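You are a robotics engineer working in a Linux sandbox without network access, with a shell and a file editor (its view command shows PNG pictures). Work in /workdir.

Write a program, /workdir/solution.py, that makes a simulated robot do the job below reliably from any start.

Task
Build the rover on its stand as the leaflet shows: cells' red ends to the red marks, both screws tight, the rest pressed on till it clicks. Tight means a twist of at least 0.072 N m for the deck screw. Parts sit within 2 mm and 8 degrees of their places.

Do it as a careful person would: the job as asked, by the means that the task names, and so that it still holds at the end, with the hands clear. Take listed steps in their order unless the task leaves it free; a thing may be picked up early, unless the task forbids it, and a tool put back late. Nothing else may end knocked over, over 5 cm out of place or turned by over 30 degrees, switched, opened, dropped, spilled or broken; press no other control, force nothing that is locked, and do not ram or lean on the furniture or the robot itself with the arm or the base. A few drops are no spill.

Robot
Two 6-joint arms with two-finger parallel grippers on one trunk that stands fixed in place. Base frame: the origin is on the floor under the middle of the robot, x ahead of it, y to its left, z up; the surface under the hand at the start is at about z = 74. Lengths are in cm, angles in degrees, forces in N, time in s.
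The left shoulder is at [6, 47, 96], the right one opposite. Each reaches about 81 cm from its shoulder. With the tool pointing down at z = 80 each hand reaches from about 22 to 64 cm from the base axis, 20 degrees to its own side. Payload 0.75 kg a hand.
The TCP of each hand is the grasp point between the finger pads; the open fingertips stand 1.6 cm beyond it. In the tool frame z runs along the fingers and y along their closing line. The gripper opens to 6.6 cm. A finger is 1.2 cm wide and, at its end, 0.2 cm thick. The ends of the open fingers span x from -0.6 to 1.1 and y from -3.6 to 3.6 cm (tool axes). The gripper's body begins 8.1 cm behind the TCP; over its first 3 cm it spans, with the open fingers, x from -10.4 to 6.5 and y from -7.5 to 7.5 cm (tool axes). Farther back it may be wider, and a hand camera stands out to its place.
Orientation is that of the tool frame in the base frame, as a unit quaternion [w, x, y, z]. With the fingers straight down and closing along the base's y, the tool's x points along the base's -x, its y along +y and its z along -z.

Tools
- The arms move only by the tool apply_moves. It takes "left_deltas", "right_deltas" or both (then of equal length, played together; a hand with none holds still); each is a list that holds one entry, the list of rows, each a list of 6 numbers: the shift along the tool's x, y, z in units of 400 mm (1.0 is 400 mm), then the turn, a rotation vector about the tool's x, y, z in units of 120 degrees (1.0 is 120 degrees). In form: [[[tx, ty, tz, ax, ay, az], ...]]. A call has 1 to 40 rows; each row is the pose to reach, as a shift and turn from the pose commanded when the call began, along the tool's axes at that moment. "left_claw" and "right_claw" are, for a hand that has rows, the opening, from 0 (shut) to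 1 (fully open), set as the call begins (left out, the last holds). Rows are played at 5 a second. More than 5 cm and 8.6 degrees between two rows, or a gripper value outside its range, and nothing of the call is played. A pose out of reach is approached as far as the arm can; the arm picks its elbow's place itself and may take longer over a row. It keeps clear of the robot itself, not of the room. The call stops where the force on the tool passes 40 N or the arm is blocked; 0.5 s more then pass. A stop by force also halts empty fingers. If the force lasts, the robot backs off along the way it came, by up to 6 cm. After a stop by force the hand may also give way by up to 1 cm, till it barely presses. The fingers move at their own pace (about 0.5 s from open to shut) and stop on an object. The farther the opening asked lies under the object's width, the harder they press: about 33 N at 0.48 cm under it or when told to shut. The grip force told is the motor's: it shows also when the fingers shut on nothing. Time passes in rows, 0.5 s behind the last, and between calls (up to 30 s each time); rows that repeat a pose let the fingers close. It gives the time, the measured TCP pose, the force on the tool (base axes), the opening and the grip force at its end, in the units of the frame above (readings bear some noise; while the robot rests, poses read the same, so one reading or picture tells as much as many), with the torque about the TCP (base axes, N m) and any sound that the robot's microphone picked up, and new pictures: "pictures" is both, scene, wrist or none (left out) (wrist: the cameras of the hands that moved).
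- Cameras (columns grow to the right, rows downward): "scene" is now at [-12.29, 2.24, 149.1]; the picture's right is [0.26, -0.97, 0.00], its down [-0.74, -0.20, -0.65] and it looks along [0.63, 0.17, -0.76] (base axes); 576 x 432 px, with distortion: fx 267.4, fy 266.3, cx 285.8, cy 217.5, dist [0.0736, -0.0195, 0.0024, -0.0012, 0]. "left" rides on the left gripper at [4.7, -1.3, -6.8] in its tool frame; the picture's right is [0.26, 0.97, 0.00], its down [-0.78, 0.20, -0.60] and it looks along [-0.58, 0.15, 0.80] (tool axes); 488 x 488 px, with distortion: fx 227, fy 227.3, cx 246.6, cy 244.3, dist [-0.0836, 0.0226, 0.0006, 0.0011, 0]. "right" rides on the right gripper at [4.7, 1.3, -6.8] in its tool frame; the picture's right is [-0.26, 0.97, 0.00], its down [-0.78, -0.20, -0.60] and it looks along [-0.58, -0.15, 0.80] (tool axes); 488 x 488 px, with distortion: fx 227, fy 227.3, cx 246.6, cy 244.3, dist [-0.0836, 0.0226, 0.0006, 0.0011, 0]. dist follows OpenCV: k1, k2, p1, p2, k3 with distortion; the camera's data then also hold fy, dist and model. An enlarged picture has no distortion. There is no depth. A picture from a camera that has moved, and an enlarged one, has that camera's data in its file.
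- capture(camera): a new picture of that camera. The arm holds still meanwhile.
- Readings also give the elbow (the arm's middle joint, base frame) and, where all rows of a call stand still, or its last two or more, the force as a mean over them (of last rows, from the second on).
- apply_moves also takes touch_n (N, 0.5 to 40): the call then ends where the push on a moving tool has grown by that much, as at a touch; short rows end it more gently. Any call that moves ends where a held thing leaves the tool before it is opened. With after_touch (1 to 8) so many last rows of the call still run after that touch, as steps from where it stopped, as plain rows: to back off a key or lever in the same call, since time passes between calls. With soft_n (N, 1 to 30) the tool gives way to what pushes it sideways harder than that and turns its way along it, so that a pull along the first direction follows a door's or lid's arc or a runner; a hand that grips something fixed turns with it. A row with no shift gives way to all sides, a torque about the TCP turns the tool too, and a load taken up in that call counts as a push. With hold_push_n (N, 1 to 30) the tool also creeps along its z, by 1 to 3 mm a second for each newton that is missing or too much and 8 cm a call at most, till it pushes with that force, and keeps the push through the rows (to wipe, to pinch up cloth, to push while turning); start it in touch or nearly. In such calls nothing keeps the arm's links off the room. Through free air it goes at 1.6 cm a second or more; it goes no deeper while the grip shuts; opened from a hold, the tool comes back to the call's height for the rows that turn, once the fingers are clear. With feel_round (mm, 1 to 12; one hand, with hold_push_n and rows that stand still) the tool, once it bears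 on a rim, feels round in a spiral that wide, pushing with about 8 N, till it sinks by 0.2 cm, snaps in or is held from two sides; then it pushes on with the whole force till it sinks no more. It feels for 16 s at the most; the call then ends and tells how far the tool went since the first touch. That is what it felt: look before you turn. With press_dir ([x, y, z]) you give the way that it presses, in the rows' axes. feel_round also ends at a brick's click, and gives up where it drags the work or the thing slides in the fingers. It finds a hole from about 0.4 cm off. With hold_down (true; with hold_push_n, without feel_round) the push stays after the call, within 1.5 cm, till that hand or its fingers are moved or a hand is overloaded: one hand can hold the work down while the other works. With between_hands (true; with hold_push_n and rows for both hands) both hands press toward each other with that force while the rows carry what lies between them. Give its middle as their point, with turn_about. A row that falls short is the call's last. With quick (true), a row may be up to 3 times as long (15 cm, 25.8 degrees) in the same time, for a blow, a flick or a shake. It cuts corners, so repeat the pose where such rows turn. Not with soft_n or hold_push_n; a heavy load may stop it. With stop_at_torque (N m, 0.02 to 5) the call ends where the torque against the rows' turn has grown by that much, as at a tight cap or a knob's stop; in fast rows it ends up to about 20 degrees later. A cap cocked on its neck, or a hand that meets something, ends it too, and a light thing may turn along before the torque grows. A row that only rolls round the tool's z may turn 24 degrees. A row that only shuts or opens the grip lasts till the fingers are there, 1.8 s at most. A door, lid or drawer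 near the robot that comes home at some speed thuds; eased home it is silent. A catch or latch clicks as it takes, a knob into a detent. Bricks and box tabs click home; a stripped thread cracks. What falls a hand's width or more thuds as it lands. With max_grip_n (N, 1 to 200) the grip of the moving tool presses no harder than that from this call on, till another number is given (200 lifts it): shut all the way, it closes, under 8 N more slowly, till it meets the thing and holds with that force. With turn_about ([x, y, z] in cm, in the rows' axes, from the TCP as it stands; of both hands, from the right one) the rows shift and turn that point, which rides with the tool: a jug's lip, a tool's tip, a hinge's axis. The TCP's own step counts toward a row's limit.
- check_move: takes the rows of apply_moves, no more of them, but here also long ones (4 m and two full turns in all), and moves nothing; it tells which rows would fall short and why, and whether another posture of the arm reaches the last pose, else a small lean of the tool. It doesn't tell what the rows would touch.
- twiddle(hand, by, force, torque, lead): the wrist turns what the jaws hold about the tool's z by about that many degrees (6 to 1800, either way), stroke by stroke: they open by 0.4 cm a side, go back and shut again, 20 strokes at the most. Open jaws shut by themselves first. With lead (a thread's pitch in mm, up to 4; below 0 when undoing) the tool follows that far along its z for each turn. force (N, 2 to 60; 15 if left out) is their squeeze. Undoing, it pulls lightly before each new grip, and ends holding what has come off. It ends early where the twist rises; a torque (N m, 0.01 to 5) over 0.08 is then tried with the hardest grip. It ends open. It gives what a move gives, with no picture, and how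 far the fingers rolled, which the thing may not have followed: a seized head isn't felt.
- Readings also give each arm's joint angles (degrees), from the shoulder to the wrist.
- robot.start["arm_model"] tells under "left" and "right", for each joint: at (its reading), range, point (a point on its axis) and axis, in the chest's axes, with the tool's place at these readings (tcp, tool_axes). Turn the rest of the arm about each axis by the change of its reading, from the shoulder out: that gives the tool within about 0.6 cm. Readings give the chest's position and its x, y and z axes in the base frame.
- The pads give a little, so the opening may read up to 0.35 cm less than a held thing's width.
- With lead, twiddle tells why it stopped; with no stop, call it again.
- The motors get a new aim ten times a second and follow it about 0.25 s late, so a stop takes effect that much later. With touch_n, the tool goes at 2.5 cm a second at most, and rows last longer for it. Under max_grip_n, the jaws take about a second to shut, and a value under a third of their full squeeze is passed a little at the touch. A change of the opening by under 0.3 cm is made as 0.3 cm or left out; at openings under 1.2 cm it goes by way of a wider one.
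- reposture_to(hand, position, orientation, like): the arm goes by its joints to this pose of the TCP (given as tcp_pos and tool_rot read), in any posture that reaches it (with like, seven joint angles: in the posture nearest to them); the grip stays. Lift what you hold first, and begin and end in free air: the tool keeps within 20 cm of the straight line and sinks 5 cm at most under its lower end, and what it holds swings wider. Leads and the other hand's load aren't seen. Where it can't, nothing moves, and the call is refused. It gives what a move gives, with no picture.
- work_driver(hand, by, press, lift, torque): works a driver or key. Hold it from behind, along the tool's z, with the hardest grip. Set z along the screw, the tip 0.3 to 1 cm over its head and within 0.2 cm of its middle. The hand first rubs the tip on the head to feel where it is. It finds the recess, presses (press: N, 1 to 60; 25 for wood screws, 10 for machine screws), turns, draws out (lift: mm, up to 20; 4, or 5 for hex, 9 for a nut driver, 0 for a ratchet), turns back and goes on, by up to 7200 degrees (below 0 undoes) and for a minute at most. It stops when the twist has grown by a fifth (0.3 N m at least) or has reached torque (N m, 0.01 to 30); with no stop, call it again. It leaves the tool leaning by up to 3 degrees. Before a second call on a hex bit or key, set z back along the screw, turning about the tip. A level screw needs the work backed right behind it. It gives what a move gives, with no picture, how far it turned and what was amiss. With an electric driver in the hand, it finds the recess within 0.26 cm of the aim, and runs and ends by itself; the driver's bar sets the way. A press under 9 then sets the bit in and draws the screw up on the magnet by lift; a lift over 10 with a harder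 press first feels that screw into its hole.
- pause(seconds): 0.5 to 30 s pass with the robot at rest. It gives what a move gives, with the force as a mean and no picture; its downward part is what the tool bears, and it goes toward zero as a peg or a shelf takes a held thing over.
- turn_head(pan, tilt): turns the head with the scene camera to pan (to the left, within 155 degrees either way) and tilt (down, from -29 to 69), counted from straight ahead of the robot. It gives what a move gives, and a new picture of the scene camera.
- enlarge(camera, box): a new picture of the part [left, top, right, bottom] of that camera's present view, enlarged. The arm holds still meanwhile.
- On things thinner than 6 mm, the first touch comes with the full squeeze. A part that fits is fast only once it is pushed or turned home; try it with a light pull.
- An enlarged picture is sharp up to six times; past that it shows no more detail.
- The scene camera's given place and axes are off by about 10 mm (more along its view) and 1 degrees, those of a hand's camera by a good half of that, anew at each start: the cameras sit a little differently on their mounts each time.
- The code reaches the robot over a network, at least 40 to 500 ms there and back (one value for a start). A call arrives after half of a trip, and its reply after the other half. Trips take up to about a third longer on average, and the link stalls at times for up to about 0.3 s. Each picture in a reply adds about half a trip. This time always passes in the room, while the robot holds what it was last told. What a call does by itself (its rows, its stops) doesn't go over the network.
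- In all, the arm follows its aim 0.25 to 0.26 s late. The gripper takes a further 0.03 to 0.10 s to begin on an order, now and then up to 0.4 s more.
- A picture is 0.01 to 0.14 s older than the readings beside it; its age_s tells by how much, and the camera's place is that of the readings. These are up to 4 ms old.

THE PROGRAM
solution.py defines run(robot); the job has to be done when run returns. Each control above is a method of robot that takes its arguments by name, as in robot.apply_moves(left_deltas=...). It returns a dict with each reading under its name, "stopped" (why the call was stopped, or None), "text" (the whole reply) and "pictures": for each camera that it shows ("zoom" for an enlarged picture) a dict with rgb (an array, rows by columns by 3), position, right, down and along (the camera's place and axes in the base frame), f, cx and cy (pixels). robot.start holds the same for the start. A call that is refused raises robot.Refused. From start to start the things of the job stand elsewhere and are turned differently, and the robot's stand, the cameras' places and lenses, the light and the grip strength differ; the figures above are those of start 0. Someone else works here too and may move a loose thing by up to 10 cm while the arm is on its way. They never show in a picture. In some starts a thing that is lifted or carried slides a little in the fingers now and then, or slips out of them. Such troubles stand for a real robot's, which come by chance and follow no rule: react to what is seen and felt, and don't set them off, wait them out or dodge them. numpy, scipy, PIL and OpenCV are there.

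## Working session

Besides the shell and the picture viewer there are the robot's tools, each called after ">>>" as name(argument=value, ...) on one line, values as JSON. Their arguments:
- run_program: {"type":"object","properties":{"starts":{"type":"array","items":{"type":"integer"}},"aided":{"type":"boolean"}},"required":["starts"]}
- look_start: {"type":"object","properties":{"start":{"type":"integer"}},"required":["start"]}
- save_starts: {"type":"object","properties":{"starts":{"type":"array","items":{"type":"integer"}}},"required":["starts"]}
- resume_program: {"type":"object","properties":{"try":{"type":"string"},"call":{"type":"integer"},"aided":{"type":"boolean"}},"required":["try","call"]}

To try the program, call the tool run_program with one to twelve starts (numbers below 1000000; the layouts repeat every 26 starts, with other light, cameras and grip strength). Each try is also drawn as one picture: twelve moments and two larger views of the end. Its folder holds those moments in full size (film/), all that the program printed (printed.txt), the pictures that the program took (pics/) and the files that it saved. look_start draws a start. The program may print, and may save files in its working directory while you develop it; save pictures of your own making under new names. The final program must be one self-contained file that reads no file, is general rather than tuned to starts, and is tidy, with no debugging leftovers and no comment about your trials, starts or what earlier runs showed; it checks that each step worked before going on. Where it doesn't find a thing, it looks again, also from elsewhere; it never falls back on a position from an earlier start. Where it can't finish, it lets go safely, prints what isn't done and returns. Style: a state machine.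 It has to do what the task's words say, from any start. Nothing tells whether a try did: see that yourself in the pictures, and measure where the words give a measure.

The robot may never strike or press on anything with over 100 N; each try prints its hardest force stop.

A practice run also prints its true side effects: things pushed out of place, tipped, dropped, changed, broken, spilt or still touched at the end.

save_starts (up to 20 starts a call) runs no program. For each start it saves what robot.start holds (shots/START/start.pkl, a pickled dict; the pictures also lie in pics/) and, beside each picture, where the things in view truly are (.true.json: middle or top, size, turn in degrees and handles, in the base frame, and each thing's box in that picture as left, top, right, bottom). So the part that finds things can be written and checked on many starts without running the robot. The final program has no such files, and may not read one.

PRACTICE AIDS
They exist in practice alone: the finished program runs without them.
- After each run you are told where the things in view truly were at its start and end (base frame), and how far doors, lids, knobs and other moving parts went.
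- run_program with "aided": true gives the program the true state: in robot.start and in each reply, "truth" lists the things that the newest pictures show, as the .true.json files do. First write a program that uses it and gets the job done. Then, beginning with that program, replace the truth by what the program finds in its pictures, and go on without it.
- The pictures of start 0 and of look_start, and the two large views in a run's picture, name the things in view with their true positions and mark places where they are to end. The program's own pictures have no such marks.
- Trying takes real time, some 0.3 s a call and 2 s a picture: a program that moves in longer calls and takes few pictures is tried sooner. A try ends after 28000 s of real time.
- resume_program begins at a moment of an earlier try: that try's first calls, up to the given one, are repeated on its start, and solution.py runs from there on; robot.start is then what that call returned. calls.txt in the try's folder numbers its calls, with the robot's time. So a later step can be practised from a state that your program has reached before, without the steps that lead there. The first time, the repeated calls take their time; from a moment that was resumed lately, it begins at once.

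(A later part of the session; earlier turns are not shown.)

```bash
cd /workdir && cat src/c_shapes.py; cat dev/hook.py; cat dev/n.sh dev/o.py
```

```text
# ---------------------------------------------------------------- the kit
# The rover's frame: x to the right, y to its rear, z up from the chassis plate's top.
# Each part's frame is parallel to it when the part is fitted (the left motor, wheel and cell are turned).

TABLE_TOP, PLATE_HEIGHT, DECK_TOP = 74.0, 2.8, 4.0
SCREW_HOLES = ((-1.8, -6.2), (1.1, 6.7))


def peg(radius, zs, colour, at):
    return lathe([(radius, zs[0]), (radius, zs[1] - 0.12), (radius - 0.1, zs[1])], colour, at, 12)


def chassis_solids():
    side = frame((3.6, 3.975), 0.957, 3.165, 0.305, 0.745, "teal") + peg(0.295, (0, 0.9), "teal", (4.2, -6.4))
    for x, y in itertools.product((2.17, 5.03), (1.42, 2.98)):
        side += box((x - 0.165, x + 0.165), (y - 0.1, y + 0.1), (0, 0.58), "teal")
    out = prism(rounded(5.39, 7.49, 0.15) + [0, 0.29], (-0.3, 0), "teal") + mirrored(side, 0)
    for sign, y in ((-1, -1.0), (1, -4.1)):
        out += frame((0, y), 3.343, 0.946, 0.256, 0.795, "black")
        out += box((sign * 3.7, sign * 5.2), (y - 0.7, y + 0.7), (0, 0.01), "red")
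    for x, y in SCREW_HOLES:
        out += mirrored(box((x - 0.545, x + 0.545), (y - 0.545, y + 0.545), (0, 3.2), "teal"), 0)
        out += spot(0.422, 3.2, "yellow", (x, y)) + spot(0.228, 3.203, "black", (x, y))
        out += peg(0.25, (3.2, 4.0), "teal", (-x, y))
    return out


def motor_solids():
    def can(radius, flat, ys, colour):
        a = np.linspace(-1, 1, 7) * np.arcsin(flat / radius)
        return solid([(radius * np.sin(k), y, s * radius * np.cos(k)) for y in ys for k in a for s in (1, -1)], colour, 30)

    return (box((-0.935, 0.935), (-0.635, 3.08), (-1.125, 1.125), "yellow", 0.155)
            + can(1.12, 0.91, (-2.74, -0.635), "shiny") + can(1.02, 0.75, (-3.08, -2.74), "black")
            + moved(shift(0, 1.975, 0) @ TO_X, peg(0.27, (0.935, 2.32), "table", (0, 0))))


def clip_solids():
    leg = solid([(x, s * y, z) for x in (1.29, 1.7) for s in (1, -1) for y, z in ((0.5, 0), (0.6, 0.2), (0.6, 2.28))],
                "orange")
    return box((-1.7, 1.7), (-0.6, 0.6), (2.28, 2.7), "orange", 0.08) + mirrored(leg, 0)


def cell_solids():
    def drum(z0, z1, colour):
        return lathe([(0.805, z0), (0.925, z0 + 0.12), (0.925, z1 - 0.12), (0.805, z1)], colour)

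    return moved(TO_X, drum(-3.24, 2.48, "sky") + drum(2.48, 3.24, "red") + spot(0.4, 3.26, "shiny"))


def bumper_solids():
    block = box((3.5, 4.9), (-1.1, 0.7), (0, 1.25), "black", 0.04) + spot(0.32, 1.25, "black", (4.2, 0))
    return box((-5.37, 5.37), (-1.585, -0.96), (0, 1.6), "black", 0.15) + mirrored(block, 0)


def deck_solids():
    out = prism(rounded(2.895, 7.3, 0.42) + [0, 0.3], (-0.8, 0), "grey") + peg(0.25, (0, 0.8), "grey", (0, 4.74))
    for hole in SCREW_HOLES:
        out += mirrored(spot(0.262, 0, "black", hole), 0)
    for x, colour in ((2.0, "red"), (-2.0, "green")):
        out += spot(0.795, 0, colour, (x, -3.1)) + peg(0.24, (0, 0.7), "grey", (x, -3.1))
    for half, y, top in ((0.59, 2.7, 0.6), (0.59, -1.3, 0.6), (0.79, -5.08, 0.7)):
        out += box((-half, half), (y - 0.15, y + 0.15), (0, top), "grey", 0.05)
    return out


def screw_solids(colour):
    return (lathe([(0.45, 0), (0.45, 0.33), (0.38, 0.41)], colour, sides=16)
            + lathe([(0.15, -1.27), (0.23, -1.17), (0.23, 0)], colour, sides=12))


def controller_solids():
    return (box((-1.9, 1.9), (-2.8, 2.8), (0, 1.0), "black") + box((-1.87, 1.87), (-2.77, 2.77), (1.0, 1.04), "navy")
            + box((-0.47, 0.47), (2.08, 2.85), (1.04, 1.42), "shiny")
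            + box((-0.51, 0.51), (-0.6, 0.42), (1.04, 1.17), "black"))


def shield_solids():
    return (mirrored(box((1.155, 1.7), (-1.71, 1.71), (0, 0.85), "black"), 0)
            + box((-1.7, 1.7), (-1.76, 1.76), (0.85, 0.97), "red")
            + mirrored(box((-1.0, 1.0), (1.0, 1.71), (0.97, 1.7), "green", 0.07), 1)
            + box((-0.7, 0.7), (-0.7, 0.7), (0.97, 1.8), "black", 0.07))


def sonar_solids():
    eye = moved(shift(1.31, 0, 2.12) @ TO_Y, rod(0.8, (-0.82, -0.02), "shiny"))
    return (box((-1.39, 1.39), (-0.59, 0.59), (0, 1.05), "orange") + box((-0.85, 0.85), (-0.2, 0.2), (-0.003, 0), "black")
            + box((-2.25, 2.25), (-0.02, 0.29), (1.05, 3.12), "navy") + mirrored(eye, 0))


def dome_solids(colour):
    return lathe([(0.65, 0), (0.65, 1.48), (0.51, 2.0)], colour)


def antenna_solids():
    return (lathe([(0.785, 0), (0.785, 1.6), (0.287, 2.215)], "black")
            + lathe([(0.287, 2.215), (0.216, 5.8), (0.09, 6.0)], "black", sides=12))


def wheel_solids():
    tyre = lathe([(2.43, 0), (2.6, 0.17), (2.6, 1.69), (2.43, 1.86)], "black", sides=40)
    return moved(TO_X, tyre + rod(0.605, (-0.52, 0), "yellow") + spot(0.28, -0.52, "black")
                 + rod(1.79, (1.86, 1.88), "yellow", sides=32) + spot(0.49, 1.88, "grey"))


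def driver_solids():
    """The electric driver, from the tip of its bit."""
    return (lathe([(0.05, 0), (0.29, 0.5), (0.29, 7.0)], "shiny", sides=12) + rod(1.43, (7.0, 8.75), "black")
            + box((-2.09, 2.09), (-2.09, 2.09), (8.75, 19.8), "red", 0.47)
            + mirrored(box((2.0, 2.11), (-1.32, 1.32), (10.2, 16.7), "black"), 0)
            + box((-0.39, 0.39), (-3.1, 0), (7.5, 8.3), "red"))


def stand_solids():
    def post(xs, ys):
        return box(xs, ys, (-2.5, 0), "steel")

    return (box((-4.93, 4.93), (-8.07, 8.77), (-2.8, -2.5), "steel") + post((-1, 1), (-7.68, -7.28)) + post((-1, 1), (7.9, 8.3))
            + mirrored(post((5.45, 5.85), (-4.5, -2.9)) + post((5.45, 5.85), (-0.3, 1.3)), 0))


def leaflet_solids():
    """The board with the leaflet's grid and its darkest pictures, from the middle of its front edge."""
    def printed(outline, colour):
        return prism(outline, (0, 0.02), colour)

    out = box((-21, 21), (0, 29.7), (-0.5, 0), "table") + box((-21, 21), (-0.3, 0), (-0.5, 0), "black")
    for y in (0.8, 9.5, 18.1, 26.8):
        out += box((-20, 20), (y - 0.04, y + 0.04), (0, 0.02), "table")
    for x in (-20, -12, -4, 4, 12, 20):
        out += box((x - 0.04, x + 0.04), (9.5 if x > 0 else 0.8, 26.8), (0, 0.02), "table")
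    out += printed([(-19.7, 20.9), (-16, 23.5), (-12.4, 21.2), (-15.7, 19)], "teal")
    out += printed([(5.7, 22.4), (7.1, 23.8), (10.2, 22.6), (9, 20.8)], "sky")
    return moved(shift(0, 0, 0.3) @ spin(60.5, 0, 0), out) + box((-21, 21), (1, 15), (0, 0.4), "table")


def finger_solids(opening):
    """The fingers in the frame of their tips: first their ends, then their roots."""
    def section(back, grow=0.0):
        return [(x, opening / 2 + y, -back) for x in (-0.5 - 0.365 * back - grow, 0.5 + 0.195 * back + grow)
                for y in (0.103 * back, 0.143 + 0.448 * back + grow)]

    root = solid(section(4.0, 0.05) + section(7.0, 0.2) + [(x, y, -9.7) for x, y, _ in section(5.5)], "black")
    return mirrored(solid(section(0) + section(4.2), "black", 30), 1), mirrored(root, 1)


SOLIDS = {"chassis": chassis_solids(), "motor": motor_solids(), "clip": clip_solids(), "cell": cell_solids(),
          "bumper": bumper_solids(), "deck": deck_solids(),
          "screw": screw_solids("glitter"), "plain screw": screw_solids("shiny"),
          "controller": controller_solids(), "shield": shield_solids(), "sonar": sonar_solids(),
          "red dome": dome_solids("red"), "green dome": dome_solids("green"), "antenna": antenna_solids(),
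          "wheel": wheel_solids(), "driver": driver_solids(), "stand": stand_solids(), "leaflet": leaflet_solids(),
          "holder": box((-5.28, 5.28), (-3.5, 3.5), (0, 7.07), "wood") + spot(0.5, 7.07, "black"),
          "platform": box((-30, 14.5), (-75, 75), (74, 84), "black"), "turret": rod(7, (-12, -1), "black")}
IN_HOLDER = shift(0, 0, 3.0)
SOLIDS["driver in holder"] = SOLIDS["holder"] + moved(IN_HOLDER, SOLIDS["driver"])
SHAPES = {name: Shape(solids) for name, solids in SOLIDS.items()}


def resting(kind, down, raised=0.0):
    """The pose of a part that lies on the face nearest to a direction, with its centre over the origin."""
    shape = SHAPES[kind]
    faces = ConvexHull(shape.points).equations
    face = faces[(faces[:, :3] @ unit(down)).argmax()]
    t = pose(Rotation.align_vectors([-EZ], [face[:3]])[0].as_matrix())
    return shift(*-apply(t, shape.centre)[:2], raised - face[3]) @ t


# For each kind of part: the colour to look for, and how it can lie. First come the ways in which the kit is laid out.
LOOKS = {"motor": ("yellow", [-EZ, EZ], [-EX]), "clip": ("orange", [EY], [-EZ, EZ, EX]), "cell": ("sky", [-EZ], []),
         "bumper": ("black", [-EZ], [(0, 0.2, 1), -EY, EY]), "deck": ("grey", [-EZ], []),
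         "screw": ("glitter", [(0, 1, -0.2)], [EZ]), "controller": ("navy", [-EZ], [EZ, EX, -EX]),
         "shield": ("green", [-EZ], [EZ, EX]), "sonar": ("navy", [(0, -1, -0.08)], [-EZ, (0, 1, 0.15)]),
         "red dome": ("red", [EY], [-EZ]), "green dome": ("green", [EY], [-EZ]), "antenna": ("black", [EY], [-EZ]),
         "wheel": ("black", [-EZ], [EX, (-1, 0, -0.25)])}
TABLE_RESTS = {kind: [(resting(kind, down), 0.0 if k < len(usual) else 0.5) for k, down in enumerate(usual + rare)]
               for kind, (_, usual, rare) in LOOKS.items()}
PROPPED = {"wheel": [resting("wheel", -EZ, 0.4)], "deck": [resting("deck", -EZ, 1.2)]}
USUAL_RESTS = {kind: [t for t, risk in rests if not risk] + PROPPED.get(kind, []) for kind, rests in TABLE_RESTS.items()}
RESTS = {kind: USUAL_RESTS[kind] + [t for t, risk in rests if risk] for kind, rests in TABLE_RESTS.items()}
KIT = {"deck": 1, "wheel": 2, "motor": 2, "cell": 2, "controller": 1, "sonar": 1, "shield": 1, "clip": 2, "red dome": 1,
       "green dome": 1, "bumper": 1, "antenna": 1, "screw": 2}


def laid(kind, t):
    """The pose nearest to a given one in which a part rests on the table."""
    middle = SHAPES[kind].centre
    x, y, z = apply(t, middle)
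    rest = min(RESTS[kind], key=lambda r: angle_between(r[2, :3], t[2, :3]) + abs(apply(r, middle)[2] + TABLE_TOP - z))
    m = t[:3, :3] @ rest[:3, :3].T
    return shift(x, y, TABLE_TOP) @ spin(0, 0, np.degrees(np.arctan2(m[1, 0] - m[0, 1], m[0, 0] + m[1, 1]))) @ rest
# ---- development only
import pickle,time,os,traceback,re
np.set_printoptions(suppress=True,precision=2,linewidth=200)
os.makedirs('o',exist_ok=True); NOTE=open('notes.txt','w'); T0=time.time(); NPIC=[0]; NOW=[0.]; CALLS=[0]
def note(*a): print(*a,file=NOTE,flush=True)
def show(v,g=.8): return np.ascontiguousarray((np.clip(v.image/1.15,0,1)**g*255).astype(np.uint8)[...,::-1])
def keep(v): return dict(image=v.image.astype(np.float16),focal=v.focal,centre=v.centre,eye=v.eye.copy())
def name_of(shape): return next((k for k,s in SHAPES.items() if s is shape),'fingers' if len(shape.planes)==2 else 'built')
_locate=locate; QUIET=[True]
def locate(view,shape,guesses,reach,spread,others=(),tries=3,sampled=False):
    t0=time.time(); f=_locate(view,shape,guesses,reach,spread,others,tries,sampled)
    if view.size.max()<1000 and not QUIET[0]:
        NPIC[0]+=1; n=NPIC[0]; im=show(view); t=f.pose if f else guesses[0]
        view.cover(others); s=Sketch(view,shape,t,500)
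        for u in s.at: cv2.circle(im,tuple(np.round(u*8).astype(int)),5,(255,0,255),-1,cv2.LINE_AA,3)
        txt=f'{n} {name_of(shape)} {f.score if f else -1:.2f}'; cv2.putText(im,txt,(3,20),0,.7,(255,0,0),2); cv2.imwrite(f'o/{n:04d}.jpg',im)
        note('   #'+txt,f'sh{f.share if f else 0:.2f}',step_to(guesses[0],t,shape.centre),f'n{len(guesses)} r{reach:.1f} {time.time()-t0:.1f}s')
        pickle.dump(dict(jpg=cv2.imencode('.jpg',(np.clip(view.image/1.5,0,1)*255).astype(np.uint8),[1,97])[1],focal=view.focal,centre=view.centre,eye=view.eye,shape=name_of(shape),
            guesses=np.array(guesses),reach=reach,spread=spread,pose=t,others=[(name_of(s),p) for s,p in others],opening=[a.opening for a in JOB[0].bench.arms],done=len(JOB[0].bench.fitted),rover=JOB[0].bench.rover),open(f'o/{n:04d}.pkl','wb'))
    return f
_read=Arm.read; LAST={}
def read(self,reply): NOW[0]=reply['time_s']; LAST.clear(); LAST.update(reply); _read(self,reply)
Arm.read=read
JOB=[None]
def traced(name):
    f=getattr(Job,name)
    @functools.wraps(f)
    def g(self,*a):
        if name=='choose': checkpoint(self)
        JOB[0]=self; QUIET[0]=name=='survey'; p=self.plan
        note(f'{name} t{NOW[0]:.0f} w{time.time()-T0:.0f}',self.todo[0].kind if self.todo else '',*([p.arm.hand,f'cost {p.cost:.1f} direct {p.direct} {p.part.kind} tilt {angle_between((p.part.pose@p.pick)[:3,2],-EZ):.0f}>{angle_between((p.goal@p.grasp)[:3,2],-EZ):.0f} w{p.width} at',p.part.centre.round()] if name=='pick' else []))
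        try: return f(self,*a)
        except Exception as e:
            note('  !!',repr(e))
            if not isinstance(e,Trouble): traceback.print_exc()
            raise
    setattr(Job,name,g)
for _n in 'survey calibrate choose hunt pick carry set_down insert check poke take_driver drive return_driver recover finish'.split():
    if hasattr(Job,_n): traced(_n)
def report(job,force):
    b,p=job.bench,job.plan; a=job.arm; R=b.rover; goal=p.goal; sh=p.part.shape; F=np.array(LAST[a.hand+'_wrist_force']); text=a.heard
    loc=lambda t,g:np.r_[R[:3,:3].T@step_to(g,t,sh.centre)[:3],R[:3,:3].T@step_to(g,t,sh.centre)[3:]]; I=lambda v:v.round().astype(int)
    if not a.load: note(f' P {force}',I(100*R[:3,:3].T@(a.tips()-job.poking)[:3,3]),'F',I(F),text); return
    t=a.tips()@a.held(); m=loc(t,goal); note(f' R {force}: m',I(m[:3]*100),f'{norm(m[3:]):.1f}','F',I(F),text,f'#{NPIC[0]}')
SEEN=[0,'feel',26]
_play=Arm.play; TQ=open('torque.txt','w')
def play(self,aims,opening=None,**o):
    t=_play(self,aims,opening,**o); h=self.hand
    print(HANDS.index(h),*np.r_[inverse(h,self.aim),self.joints,LAST[h+'_wrist_force'],LAST[h+'_torque']].round(3),file=TQ,flush=True); return t
Arm.play=play

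import sys,types,glob,io
def brief(t): return ' | '.join(l for l in t.split('\n') if l and not re.match('(left|right)_|chest|head |time_s|(left|right) joints allow|stops so far',l))
class Proxy:
    def __init__(s,r): s.r=r; s.start=r.start; s.Refused=r.Refused
    def __getattr__(s,n):
        f=getattr(s.r,n)
        def g(**k):
            CALLS[0]+=1; r=f(**k)
            if 'time_s' in r: NOW[0]=r['time_s']
            t=brief(r.get('text',''))
            if t and n!='enlarge': note('   >',CALLS[0],n,t[:400])
            return r
        return g
ROBOT=[None]
class Pk(pickle.Pickler):
    def persistent_id(s,o):
        if isinstance(o,Proxy): return ('robot',0)
        if isinstance(o,type) and globals().get(o.__name__) is o and o.__module__==__name__: return ('class',o.__name__)
        if isinstance(o,Shape): return next((('shape',k) for k,v in SHAPES.items() if v is o),None)
        if isinstance(o,Seat): return ('seat',SEATS.index(o))
        if isinstance(o,Plan): return ('none',0)
class Up(pickle.Unpickler):
    def persistent_load(s,p): return {'robot':lambda k:ROBOT[0],'class':lambda k:globals()[k],'shape':lambda k:SHAPES[k],'seat':lambda k:SEATS[k],'none':lambda k:None}[p[0]](p[1])
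def checkpoint(job):
    with open(f'ck_{NOW[0]:.1f}.pkl','wb') as f: Pk(f).dump((job,CALLS[0],NOW[0],[a.reading for a in job.bench.arms]))
    note('CK call',CALLS[0])
def start_number():
    m=re.search(r'start(\d+)',os.getcwd()); return int(m.group(1)) if m else -1
def get_job(robot):
    "a fresh job, or the one saved at the moment that is resumed"
    ROBOT[0]=Proxy(robot)
    if robot.start['time_s']<1: return Job(ROBOT[0]),False
    fs=sorted(glob.glob(f'/workdir/runs/*_start{start_number()}*/ck_*.pkl'),key=lambda f:abs(float(f.split('ck_')[1][:-4])-robot.start['time_s']))
    job,CALLS[0],NOW[0],_=Up(open(fs[0],'rb')).load(); note('resumed',fs[0],robot.start['time_s'],[a.reading[:3,3]-robot.start.get(a.hand+'_tcp_pos',0) for a in job.bench.arms])
    for k,v in Job(Fresh(job)).__dict__.items(): job.__dict__.setdefault(k,v)
    for t in job.bench.things(): t.__dict__.setdefault('vetted',False); t.__dict__.setdefault('shifts',0)
    for a in job.bench.arms: a.heard=''
    job.calibrated=True
    JOB[0]=job; return job,True
class Fresh:
    def __init__(s,job): s.start=pickle.load(open('/workdir/shots/0/start.pkl','rb'))
def run(robot):
    job,resumed=get_job(robot); job.run(job.choose if resumed else None)
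_print=print
def print(*a,**k):
    if k: return _print(*a,**k)
    if str(a[0]).startswith('Not done') and 'not fitted' in str(a[1]): return
    _print(str(a[0])[:70],*a[1:])
#!/bin/bash
# n.sh RUN [from-pattern [to-pattern]] : brief notes ; P=1 keeps picture lines
f=$(ls -d /workdir/runs/$1*|head -1)/notes.txt
sed -E 's/ +/ /g; s/\[ /[/g; s/ \]/]/g; s/([0-9])\. /\1 /g; s/([0-9])\.\]/\1]/g; s/\b0\./\./g; s/ w[0-9]+ / /; s/array//; s/np.float[0-9]+//; s/Trouble//' $f | sed -n "/${2:-.}/,/${3:-ZZZ}/p" | { [ -n "$P" ] && cat || grep -v '^ #'; } | grep -v '^choose\|^carry t\|^check t\|^recover t\|^set_down t' | sed -E 's/^CK call /CK/' | sed -E "s/ F \[[^]]*\]//; s/apply_moves //; s/ direct True//" | cut -c1-130 | awk '/^(pick|hunt|poke)/{printf "\n"} {printf "%s;",$0}'; echo
# o.py RUN size cols n1 n2 a-b ... : sheet of overlay pictures
import sys,glob,cv2,numpy as np
d=sorted(glob.glob(f'/workdir/runs/{sys.argv[1]}*'))[0]; size,cols=int(sys.argv[2]),int(sys.argv[3]); ns=[]
for a in sys.argv[4:]:
    p=[int(x) for x in a.split('-')]; ns+=list(range(p[0],p[-1]+1))
ims=[cv2.imread(f'{d}/o/{n:04d}.jpg') for n in ns]; ims=[cv2.resize(i,(size,size),interpolation=cv2.INTER_AREA) for i in ims if i is not None]
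ims+=[ims[0]*0]*(-len(ims)%cols); cv2.imwrite('/workdir/v/a.png',np.vstack([np.hstack(ims[k:k+cols]) for k in range(0,len(ims),cols)]))
```

```bash
cd /workdir && sed -n 150,382p src/d_vision.py; ls runs | tail -20
```

```text
class Sketch:
    """What a view should show of a shape at a pose: points on its edges and on its faces."""

    def __init__(self, view, shape, t, edges=150, faces=200):
        local = inv(view.eye) @ t
        a, b = shape.points[shape.ends[:, 0]], shape.points[shape.ends[:, 1]]
        facing = np.einsum("ekj,ej->ek", shape.normals, inv(local)[:3, 3] - a) > 0
        drawn = (facing[:, 0] != facing[:, 1]) | (shape.sharp & facing[:, 0])
        a, b = a[drawn], b[drawn]
        pa, pb = apply(local, a), apply(local, b)
        ua, ub = view.flat(pa), view.flat(pb)
        length = np.linalg.norm(ub - ua, axis=1) * (np.minimum(pa[:, 2], pb[:, 2]) > 1) + 1e-6
        length = np.minimum(length, view.size.max())
        total = np.cumsum(length)
        marks = np.arange(1, max(total[-1], 2), max(2.0, total[-1] / (2.5 * edges)))
        k = np.minimum(np.searchsorted(total, marks), len(total) - 1)
        points = b[k] + (a[k] - b[k]) * ((total[k] - marks) / length[k])[:, None]
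        seen = apply(local, points)
        at, normal = view.flat(seen), unit((ub - ua)[k])[:, ::-1] * [1, -1]
        corners = np.clip(view.flat(apply(local, shape.points)), 0, view.size - 1)
        low, high = corners.min(0), corners.max(0)
        spots = low + (high - low) * (np.arange(faces)[:, None] * [0.754878, 0.569840] % 1)
        n = len(at)
        near, _, colour, face = cast([(shape, local)],
                                     view.rays(np.vstack([at, at - 1.2 * normal, at + 1.2 * normal, spots])))
        depth, sides, across = near[:3 * n].reshape(3, n), colour[n:3 * n].reshape(2, n), face[n:3 * n].reshape(2, n, 3)
        real = (depth[0] * (seen[:, 2] - 0.03) < 1) & (sides.max(0) >= 0) & (
            (sides[0] != sides[1]) | ((across[0] * across[1]).sum(1) < 0.85)
            | (abs(depth[1] - depth[2]) * seen[:, 2] ** 2 > 0.25 + 4 * seen[:, 2] / view.focal))
        front, behind = view.covering(at)
        keep = real & view.within(at, 3) & (front * (seen[:, 2] - 0.25) < 1)
        keep &= (sides.min(0) >= 0) | (behind != BLACK) | (sides.max(0) != BLACK)
        flip = sides[0] < 0
        normal[flip], sides[:, flip] = -normal[flip], sides[::-1, flip]
        self.share = keep.sum() / max(real.sum(), 1)
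        self.points, self.at, self.normal = points[keep], at[keep], normal[keep]
        self.inner, self.outer, self.behind = sides[0, keep], sides[1, keep], behind[keep]
        keep = (colour[3 * n:] >= 0) & (view.covering(spots)[0] < near[3 * n:])
        self.spots, self.colours = spots[keep], colour[3 * n:][keep]
        weights = np.bincount(self.colours)[self.colours] ** -0.5
        self.weights = weights / max(weights.sum(), 1e-9)

    def slide(self, windows):
        """The best score, and its shift, as the sketch slides over the windows of a view's layers."""
        if len(self.at) < 8 or len(self.spots) < 4:
            return -9.0, np.zeros(2)
        radius = windows.shape[-1] // 2
        rim = (self.outer < 0) & (self.behind != self.inner)
        way = np.round(np.arctan2(self.normal[:, 1], self.normal[:, 0]) / np.pi * DIRECTIONS).astype(int) % DIRECTIONS
        at = np.round(np.vstack([self.at, self.spots, (self.at + 2.5 * self.normal)[rim]])).astype(int)
        layer = np.r_[len(COLOURS) + way, self.colours, self.inner[rim]]
        weight = np.r_[np.full(len(way), 1 / len(way)), self.weights, np.full(rim.sum(), -0.6 / max(rim.sum(), 1))]
        at = np.clip(at, 0, np.array(windows.shape[2:0:-1]) - 1)
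        score = np.tensordot(np.float32(weight), windows[layer, at[:, 1], at[:, 0]], 1)
        best = np.unravel_index(score.argmax(), score.shape)
        return float(score[best]), np.array(best[::-1], float) - radius

    def match(self, view, at, radius):
        """For each edge point, how far along its normal the picture's edge lies, and how clear it is."""
        steps = np.arange(-radius - 3, radius + 3.01, 0.5)
        line = at[:, None] + self.normal[:, None] * steps[:, None]
        side = 1.2 * self.normal[:, None, ::-1] * [1, -1]
        profile = sum(cv2.remap(view.smooth, np.float32(line + k * side), None, cv2.INTER_CUBIC,
                                borderMode=cv2.BORDER_REPLICATE) for k in (-1, 0, 1)) / 3
        slope = np.linalg.norm(profile[:, 2:] - profile[:, :-2], axis=2)[:, 4:-4]
        hsv = tones(profile ** 2 - 0.05)
        inner, outer = (likeness(hsv, np.maximum(c, 0)[:, None]) for c in (self.inner, self.outer))
        lead = inner - outer * (self.outer >= 0)[:, None]
        agree = np.where((self.inner == self.outer)[:, None], np.minimum(inner[:, 2:-10], inner[:, 10:-2]),
                         ramp(lead[:, 2:-10] - lead[:, 10:-2]))
        peak = (slope[:, 1:-1] >= slope[:, :-2]) & (slope[:, 1:-1] >= slope[:, 2:])
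        score = peak * np.minimum(slope[:, 1:-1], 0.08) ** 0.7 * (0.4 + agree) * np.exp(-(steps[6:-6] / radius) ** 2)
        k, rows = score.argmax(1), np.arange(len(at))
        before, top, after = (slope[rows, k + d] for d in range(3))
        offset = steps[6:-6][k] + 0.25 * np.clip((before - after) / np.minimum(before - 2 * top + after, -1e-6), -1, 1)
        return offset, ramp((top - 0.008) / 0.03) * (score.max(1) > 0)


class Fit:
    """A pose found in a view, with a score from 0 to 1 and the information about a step at the shape's centre."""

    def __init__(self, t, score, information, share):
        self.pose, self.score, self.information, self.share = t, score, information, share


def pixel_rates(view, points, centre):
    """How the pixels of points move with a step about a centre: (n, 2, 6)."""
    seen = apply(inv(view.eye), points)
    out = np.zeros((len(seen), 2, 3))
    out[:, 0, 0] = out[:, 1, 1] = 1
    out[:, :, 2] = -seen[:, :2] / seen[:, 2:]
    out = (out * (view.focal / seen[:, 2, None, None])) @ view.eye[:3, :3].T
    return np.concatenate([out, np.radians(np.cross((points - centre)[:, None], out))], axis=2)


def refine(view, shape, t, expected, prior, radii, edges):
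    """Draws a pose onto the picture's edges; the prior is the information about the expected pose."""
    for radius in radii:
        sketch = Sketch(view, shape, t, edges)
        if len(sketch.at) < 10 or not len(sketch.spots):
            return None
        for _ in range(4):
            centre, points = apply(t, shape.centre), apply(t, sketch.points)
            offset, clear = sketch.match(view, view.pixels(points), radius)
            slopes = np.einsum("nk,nkj->nj", sketch.normal, pixel_rates(view, points, centre))
            pull, step = prior @ step_to(t, expected, shape.centre), np.zeros(6)
            for width in (radius, radius / 1.5, radius / 2, radius / 2):
                weight = clear / (1 + ((offset - slopes @ step) / width) ** 2) ** 2 * 3 / radius
                information = slopes.T @ (slopes * weight[:, None])
                step = np.linalg.solve(information + prior, slopes.T @ (weight * offset) + pull)
            t = nudged(t, centre, step)
            if np.std(slopes @ step) < 0.06:
                break
    counts = np.where(sketch.inner == sketch.outer, 0.4, 1.0)
    on_edges = np.average(np.sqrt(clear) * np.exp(-((offset - slopes @ step) / 1.2) ** 2), weights=counts)
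    in_colour = sketch.weights @ view.shows(sketch.spots, sketch.colours)
    rim = (sketch.outer < 0) & (sketch.behind < 0)
    beyond = (sketch.at + (2 + 0.2 * view.scale(centre)) * sketch.normal)[rim]
    spill = view.shows(beyond, sketch.inner[rim]).sum() / (rim.sum() + 10)
    away = step_to(t, expected, shape.centre)
    score = np.sqrt(on_edges * in_colour) - 0.5 * spill - 0.004 * away @ prior @ away
    return Fit(t, float(score), information / 10, sketch.share)


def locate(view, shape, guesses, reach, spread, others=(), tries=3, sampled=False):
    """The best fit of a shape within a reach (cm) of some guessed poses, or None.

    The spread is the uncertainty of a guess: six deviations, or their covariance.
    Sampled guesses are only points to start from: the first is the one that is expected."""
    spread = np.diag(np.square(spread)) if np.ndim(spread) == 1 else spread
    prior, centre = np.linalg.inv(spread), apply(guesses[0], shape.centre)
    scale = view.scale(centre)
    corners = np.vstack([view.pixels(apply(t, shape.points[::3])) for t in guesses])
    low, high = corners.min(0) - (reach + 0.3) * scale - 6, corners.max(0) + (reach + 0.3) * scale + 6
    finest = min(1.0, max(45.0, 90 / shape.radius) / scale)
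    shrink = min(finest, max(7.0, 22 / shape.radius, 7 / reach) / scale)
    sizes = np.geomspace(shrink, finest, int(np.log2(finest / shrink) + 1.8))
    if view.patch(low, high, shrink) is None:
        return None
    if GLITTER in shape.colours:
        finest = min(finest, 60 / scale)
        fine = view.patch(low, high, finest).painted(scale * finest)
        levels = [fine.patch((0, 0), fine.size, size) for size in (min(shrink / finest, 1), 1)]
    else:
        levels = [view.patch(low, high, size) for size in sizes]
    coarse = levels[0]
    coarse.cover(others)
    radius = int(np.ceil(reach * scale * shrink))
    windows = sliding_window_view(coarse.layers(radius), (2 * radius + 1,) * 2, axis=(1, 2))
    edges = int(np.clip(12 * len(shape.planes), 100, 500))
    slides = [Sketch(coarse, shape, t, edges // 2).slide(windows) for t in guesses]
    fits = []
    for k in np.argsort([-score for score, _ in slides])[:tries]:
        if slides[k][0] < max(0.25, 0.8 * max(score for score, _ in slides)):
            break
        centre = apply(guesses[k], shape.centre)
        slopes = pixel_rates(coarse, centre[None], centre)[0]
        t = nudged(guesses[k], centre, spread @ slopes.T @ np.linalg.solve(slopes @ spread @ slopes.T, slides[k][1]))
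        expected = guesses[0] if sampled else guesses[k]
        fits.append((refine(coarse, shape, t, expected, prior, (3, 1.5), edges), expected))
    for level in levels[1:]:
        level.cover(others)
        best = max((fit.score for fit, _ in fits if fit), default=0)
        fits = [(refine(level, shape, fit.pose, expected, prior, (3, 1.5), 2 * edges), expected)
                for fit, expected in fits if fit and fit.score > best - 0.1]
    best, expected = max((pair for pair in fits if pair[0]), key=lambda pair: pair[0].score, default=(None, None))
    if best and GLITTER in shape.colours and scale > 25:
        plain = view.patch(low, high, finest)
        plain.cover(others)
        exact = refine(plain, SHAPES["plain screw"], best.pose, expected, prior, (0.1 * scale * finest, 3, 1.5), 2 * edges)
        if exact:
            best.pose, best.information = exact.pose, exact.information
    return best


def seeds(view, colour, size, height, others, allowed, count, on_top=False):
    """Places at a height where a view shows a patch of a colour, about size cm across, that the others don't explain.

    The patch lies beside the others, unless it may be on top of them."""
    scale = view.scale(view.ground(view.size[None] / 2, height)[0])
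    view = view.painted(scale) if colour == "glitter" else view
    small = view.patch((0, 0), view.size, min(1.0, max(3.0, 7 / size) / scale))
    blur = size * scale * small.focal / view.focal / 2.5
    strength = likeness(small.hsv, COLOURS.index(colour))
    if colour in ("glitter", "black") and not on_top:
        around = cv2.morphologyEx(small.hsv[..., 2], cv2.MORPH_CLOSE, np.ones((int(blur * 3) | 1,) * 2))
        strength = strength * ramp((around - 0.4) / 0.4)
    alike = [COLOURS.index(name) for name in (("shiny", "steel") if colour == "glitter" else (colour,))]
    strength = strength * (small.unexplained(others, 2, alike) if on_top else small.unexplained(others, 1))
    blob = cv2.GaussianBlur(strength, (0, 0), blur) - 0.9 * cv2.GaussianBlur(strength, (0, 0), 2 * blur)
    rows, columns = np.nonzero((blob == ndimage.maximum_filter(blob, int(blur * 4) | 1)) & (blob > 0.02))
    order = np.argsort(-blob[rows, columns])
    places = small.ground(np.c_[columns, rows][order], height)
    return places[allowed(places)][:count]


def yawed(rests, place, step=15):
    """Resting poses at a place on the table, turned all round."""
    return [shift(place[0], place[1], TABLE_TOP) @ spin(0, 0, yaw) @ rest for rest in rests for yaw in range(0, 360, step)]


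def patch_size(shape):
    return np.sqrt(np.prod(np.sort(shape.high - shape.low)[1:])) * 0.75


def search(view, kind, rests, others, allowed, count):
    """Yields fits of a part that lies on the table where the view shows its colour."""
    shape = SHAPES[kind]
    height = TABLE_TOP + apply(rests[0], shape.centre)[2]
    slope = 6 if kind == "deck" else 2
    for place in seeds(view, LOOKS[kind][0], patch_size(shape), height, others, allowed, count):
        fit = locate(view, shape, yawed(rests, place, 10 if shape.radius > 4 else 15), 0.3 + 0.7 * shape.radius,
                     (3, 3, 0.3, slope, slope, 10), others)
        if fit and fit.share > 0.3:
            yield fit


def lumps(view, others, allowed):
    """Shapes for what else lies on the table: low wooden rests, and soft things."""
    small = view.patch((0, 0), view.size, 0.5)
    free, out = small.unexplained(others, 1), []
    for colour, seen_height, height in (("wood", 0.7, 1.2), ("teal", 2.0, 5.0)):
        mask = np.uint8(likeness(small.hsv, COLOURS.index(colour)) > 0.6) * free
        mask = cv2.morphologyEx(cv2.morphologyEx(mask, cv2.MORPH_OPEN, np.ones((3, 3))), cv2.MORPH_CLOSE, np.ones((5, 5)))
        for contour in cv2.findContours(mask, cv2.RETR_EXTERNAL, cv2.CHAIN_APPROX_SIMPLE)[0]:
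            hull = cv2.convexHull(contour)[:, 0]
            low, high = (np.float32(small.ground(hull, TABLE_TOP + z)[:, :2]) for z in (0, seen_height))
            area, outline = cv2.intersectConvexConvex(low, high) if len(hull) > 2 else (0, None)
            if 3 < area < 900 and np.ptp(low, axis=0).max() < 45 and allowed(np.c_[low, low[:, 0]]).any():
                out.append(Shape(prism(outline[:, 0], (TABLE_TOP, TABLE_TOP + height), colour)))
    return out
013_start1
014_start1
015_start1
015_start2
016_start1
017_start1
018_start0
018_start3
018_start4
018_start7
019_start0
019_start3
019_start4
020_start3
021_start0
021_start1
021_start2
021_start3
022_start1
022_start2
```

```bash
cd /workdir && dev/n.sh 021_start2 'CK call' | cut -c1-900 | head -20; ls runs/021_start2*; 
```

```text
CK91;
pick t142 motor left cost 11.1 direct False clip tilt 34>34 wNone at [60 1 75]; !! ("the grip on the clip is .0 cm wide, which doesn't fit");CK105;
pick t189 motor left cost 8.4 direct False clip tilt 38>38 wNone at [60 1 75];CK122;
pick t231 motor right cost 2.3 motor tilt 40>40 w1.87 at [43 -8 75];insert t258 motor; R 0: m [17 -5 -42] .5 #54; check False (.34, ([.22, .52, -.31, -6.95, .63, .68])); !! ('the motor is not in its place');CK148;
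hunt t280 motor;CK178;
pick t315 motor right cost 3.5 direct False motor tilt 50>50 wNone at [70 -10 81]; !! ('the motor is not where it was');CK181;
pick t326 motor right cost 3.6 direct False motor tilt 55>55 wNone at [70 -10 81]; !! ('the motor is not where it was');CK186;
pick t333 motor right cost 3.6 direct False motor tilt 49>49 wNone at [70 -10 80]; !! ('the motor is not where it was');CK191;
pick t341 motor right cost 4.5 direct False motor tilt 57>57 wNone at [70 -10 81]; !! ('the motor is not where it was');CK196;
pick t349 motor right cost 6.9 direct False motor tilt 46>46 wNone at [70 -10 80]; !! ('the motor is not where it was');CK201;
hunt t359 motor; !! ('the motor is nowhere to be seen');CK295;
hunt t529 motor;CK325;
pick t571 motor left cost 14.4 motor tilt 19>40 w1.87 at [52 -0 77];insert t599 motor; R 0: m [3 -13 -42] .3 #117; check False (.27, ([-.15, .66, -.15, -2.1 , -6.33, 3.5])); !! ('the motor is not in its place');CK350;
hunt t622 motor;CK380;
pick t659 motor right cost 3.6 direct False motor tilt 48>48 wNone at [69 -11 82]; !! ('the motor is not where it was');finish t667 motor;
calls.txt
ck_141.6.pkl
ck_186.5.pkl
ck_231.1.pkl
ck_278.2.pkl
ck_314.9.pkl
ck_323.3.pkl
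ck_331.3.pkl
ck_338.7.pkl
ck_347.4.pkl
ck_357.2.pkl
ck_528.7.pkl
ck_570.9.pkl
ck_620.0.pkl
ck_659.0.pkl
film
film.png
notes.txt
o
pics
printed.txt
solution.py
torque.txt
```

```bash
cd /workdir && P=1 dev/n.sh 021_start2 'CK call 91' 'CK call 148' | cut -c1-2500; python3 dev/o.py 021_start2 330 4 44-55
```

```text
CK91;
pick t142 motor left cost 11.1 direct False clip tilt 34>34 wNone at [60 1 75]; #39 clip .94 sh1.00 [-.04 -.07 .08 .08 -.16 -.09] n1 r0.8 .1s; #40 clip .88 sh1.00 [-.02 .01 .05 -.07 .06 -0] n1 r0.8 .1s; !! ("the grip on the clip is .0 cm wide, which doesn't fit");CK105; #41 clip .92 sh1.00 [.13 .4 .07 -.1 -.05 4.75] n97 r2.5 .2s;
pick t189 motor left cost 8.4 direct False clip tilt 38>38 wNone at [60 1 75]; #42 clip .95 sh0.91 [-.05 .01 .07 .04 .22 -.13] n1 r0.8 .1s; #43 clip .92 sh0.91 [.01 .01 .06 .02 .11 .02] n1 r0.8 .1s; #44 clip .94 sh0.92 [-.09 .35 -.03 .08 -.31 15.2] n97 r1.5 .2s;CK122;
pick t231 motor right cost 2.3 motor tilt 40>40 w1.87 at [43 -8 75]; #45 motor .74 sh1.00 [.07 .01 -.03 .05 -.11 -.2] n1 r0.8 .1s; #46 motor .76 sh1.00 [.02 -.02 -.02 -.09 .15 .02] n1 r0.8 .1s; #47 motor .71 sh0.90 [-.01 -0 -.01 -.18 .47 .04] n7 r0.9 .1s; #48 motor .72 sh0.90 [-.01 -0 -.01 -.17 .48 .04] n25 r0.9 .3s; #49 motor .76 sh0.86 [0 -0 .01 -.24 .18 .08] n7 r0.9 .1s; #50 motor .77 sh0.86 [0 -0 .01 -.23 .17 .08] n25 r0.9 .3s;insert t258 motor; #51 built .00 sh0.40 [.16 -.81 -.29 .02 -.16 -2.13] n7 r0.7 .1s; #52 built .01 sh0.37 [.54 -1.46 -.61 -.8 -.11 -.97] n25 r0.7 .2s; #53 built .07 sh0.19 [-.19 -.35 -.59 -.52 -.1 -.86] n7 r0.7 .1s; #54 built .15 sh0.17 [-.59 -.3 .11 -.15 -.04 -1.34] n25 r0.7 .5s; R 0: m [17 -5 -42] .5 #54; #55 built -1.00 sh0.00 [0 0 0 0 0 0] n7 r0.8 .0s; #56 built -1.00 sh0.00 [0 0 0 0 0 0] n25 r0.8 .1s; #57 motor .34 sh0.78 [.53 -.21 -.31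 .52 6.96 .68] n1 r0.7 .1s; check False (.34, ([.22, .52, -.31, -6.95, .63, .68])); !! ('the motor is not in its place');CK148;
```

View /workdir/v/a.png

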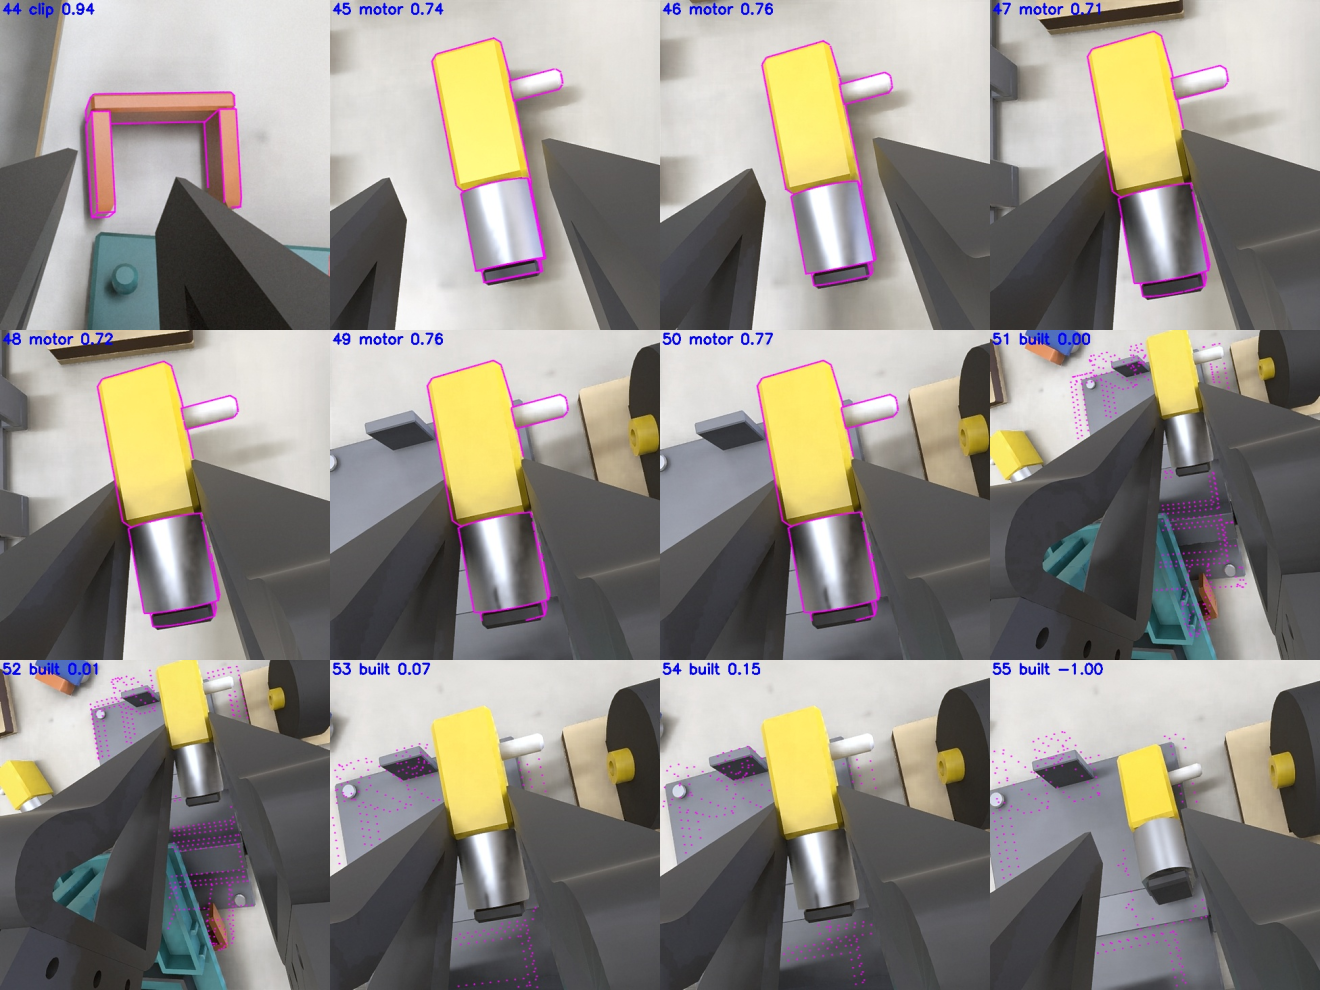

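```bash
cd /workdir && python3 dev/o.py 021_start2 400 3 39-44; ls runs/021_start2/film; sed -n 92,122p runs/021_start2/calls.txt | cut -c1-110
```

```text
00_0s.png
01_26s.png
02_60s.png
03_85s.png
04_111s.png
05_142s.png
06_209s.png
07_264s.png
08_333s.png
09_423s.png
10_555s.png
11_675s.png
92 161.5 s apply_moves
93 169.5 s apply_moves
94 169.6 s enlarge
95 171.7 s apply_moves
96 171.8 s enlarge
97 174.1 s apply_moves
98 175.7 s apply_moves
99 177.3 s apply_moves
100 178.9 s apply_moves
101 180.5 s apply_moves
102 182.3 s apply_moves
103 183.1 s reposture_to
104 184.1 s apply_moves
105 186.5 s apply_moves
106 188.9 s apply_moves
107 189.0 s enlarge
108 197.4 s apply_moves
109 204.0 s apply_moves
110 204.1 s enlarge
111 206.4 s apply_moves
112 206.5 s enlarge
113 209.0 s apply_moves
114 210.4 s apply_moves
115 212.8 s apply_moves
116 218.5 s apply_moves
117 223.5 s apply_moves
118 226.3 s apply_moves
119 227.3 s apply_moves
120 228.7 s apply_moves
121 231.1 s apply_moves
122 231.2 s enlarge
```

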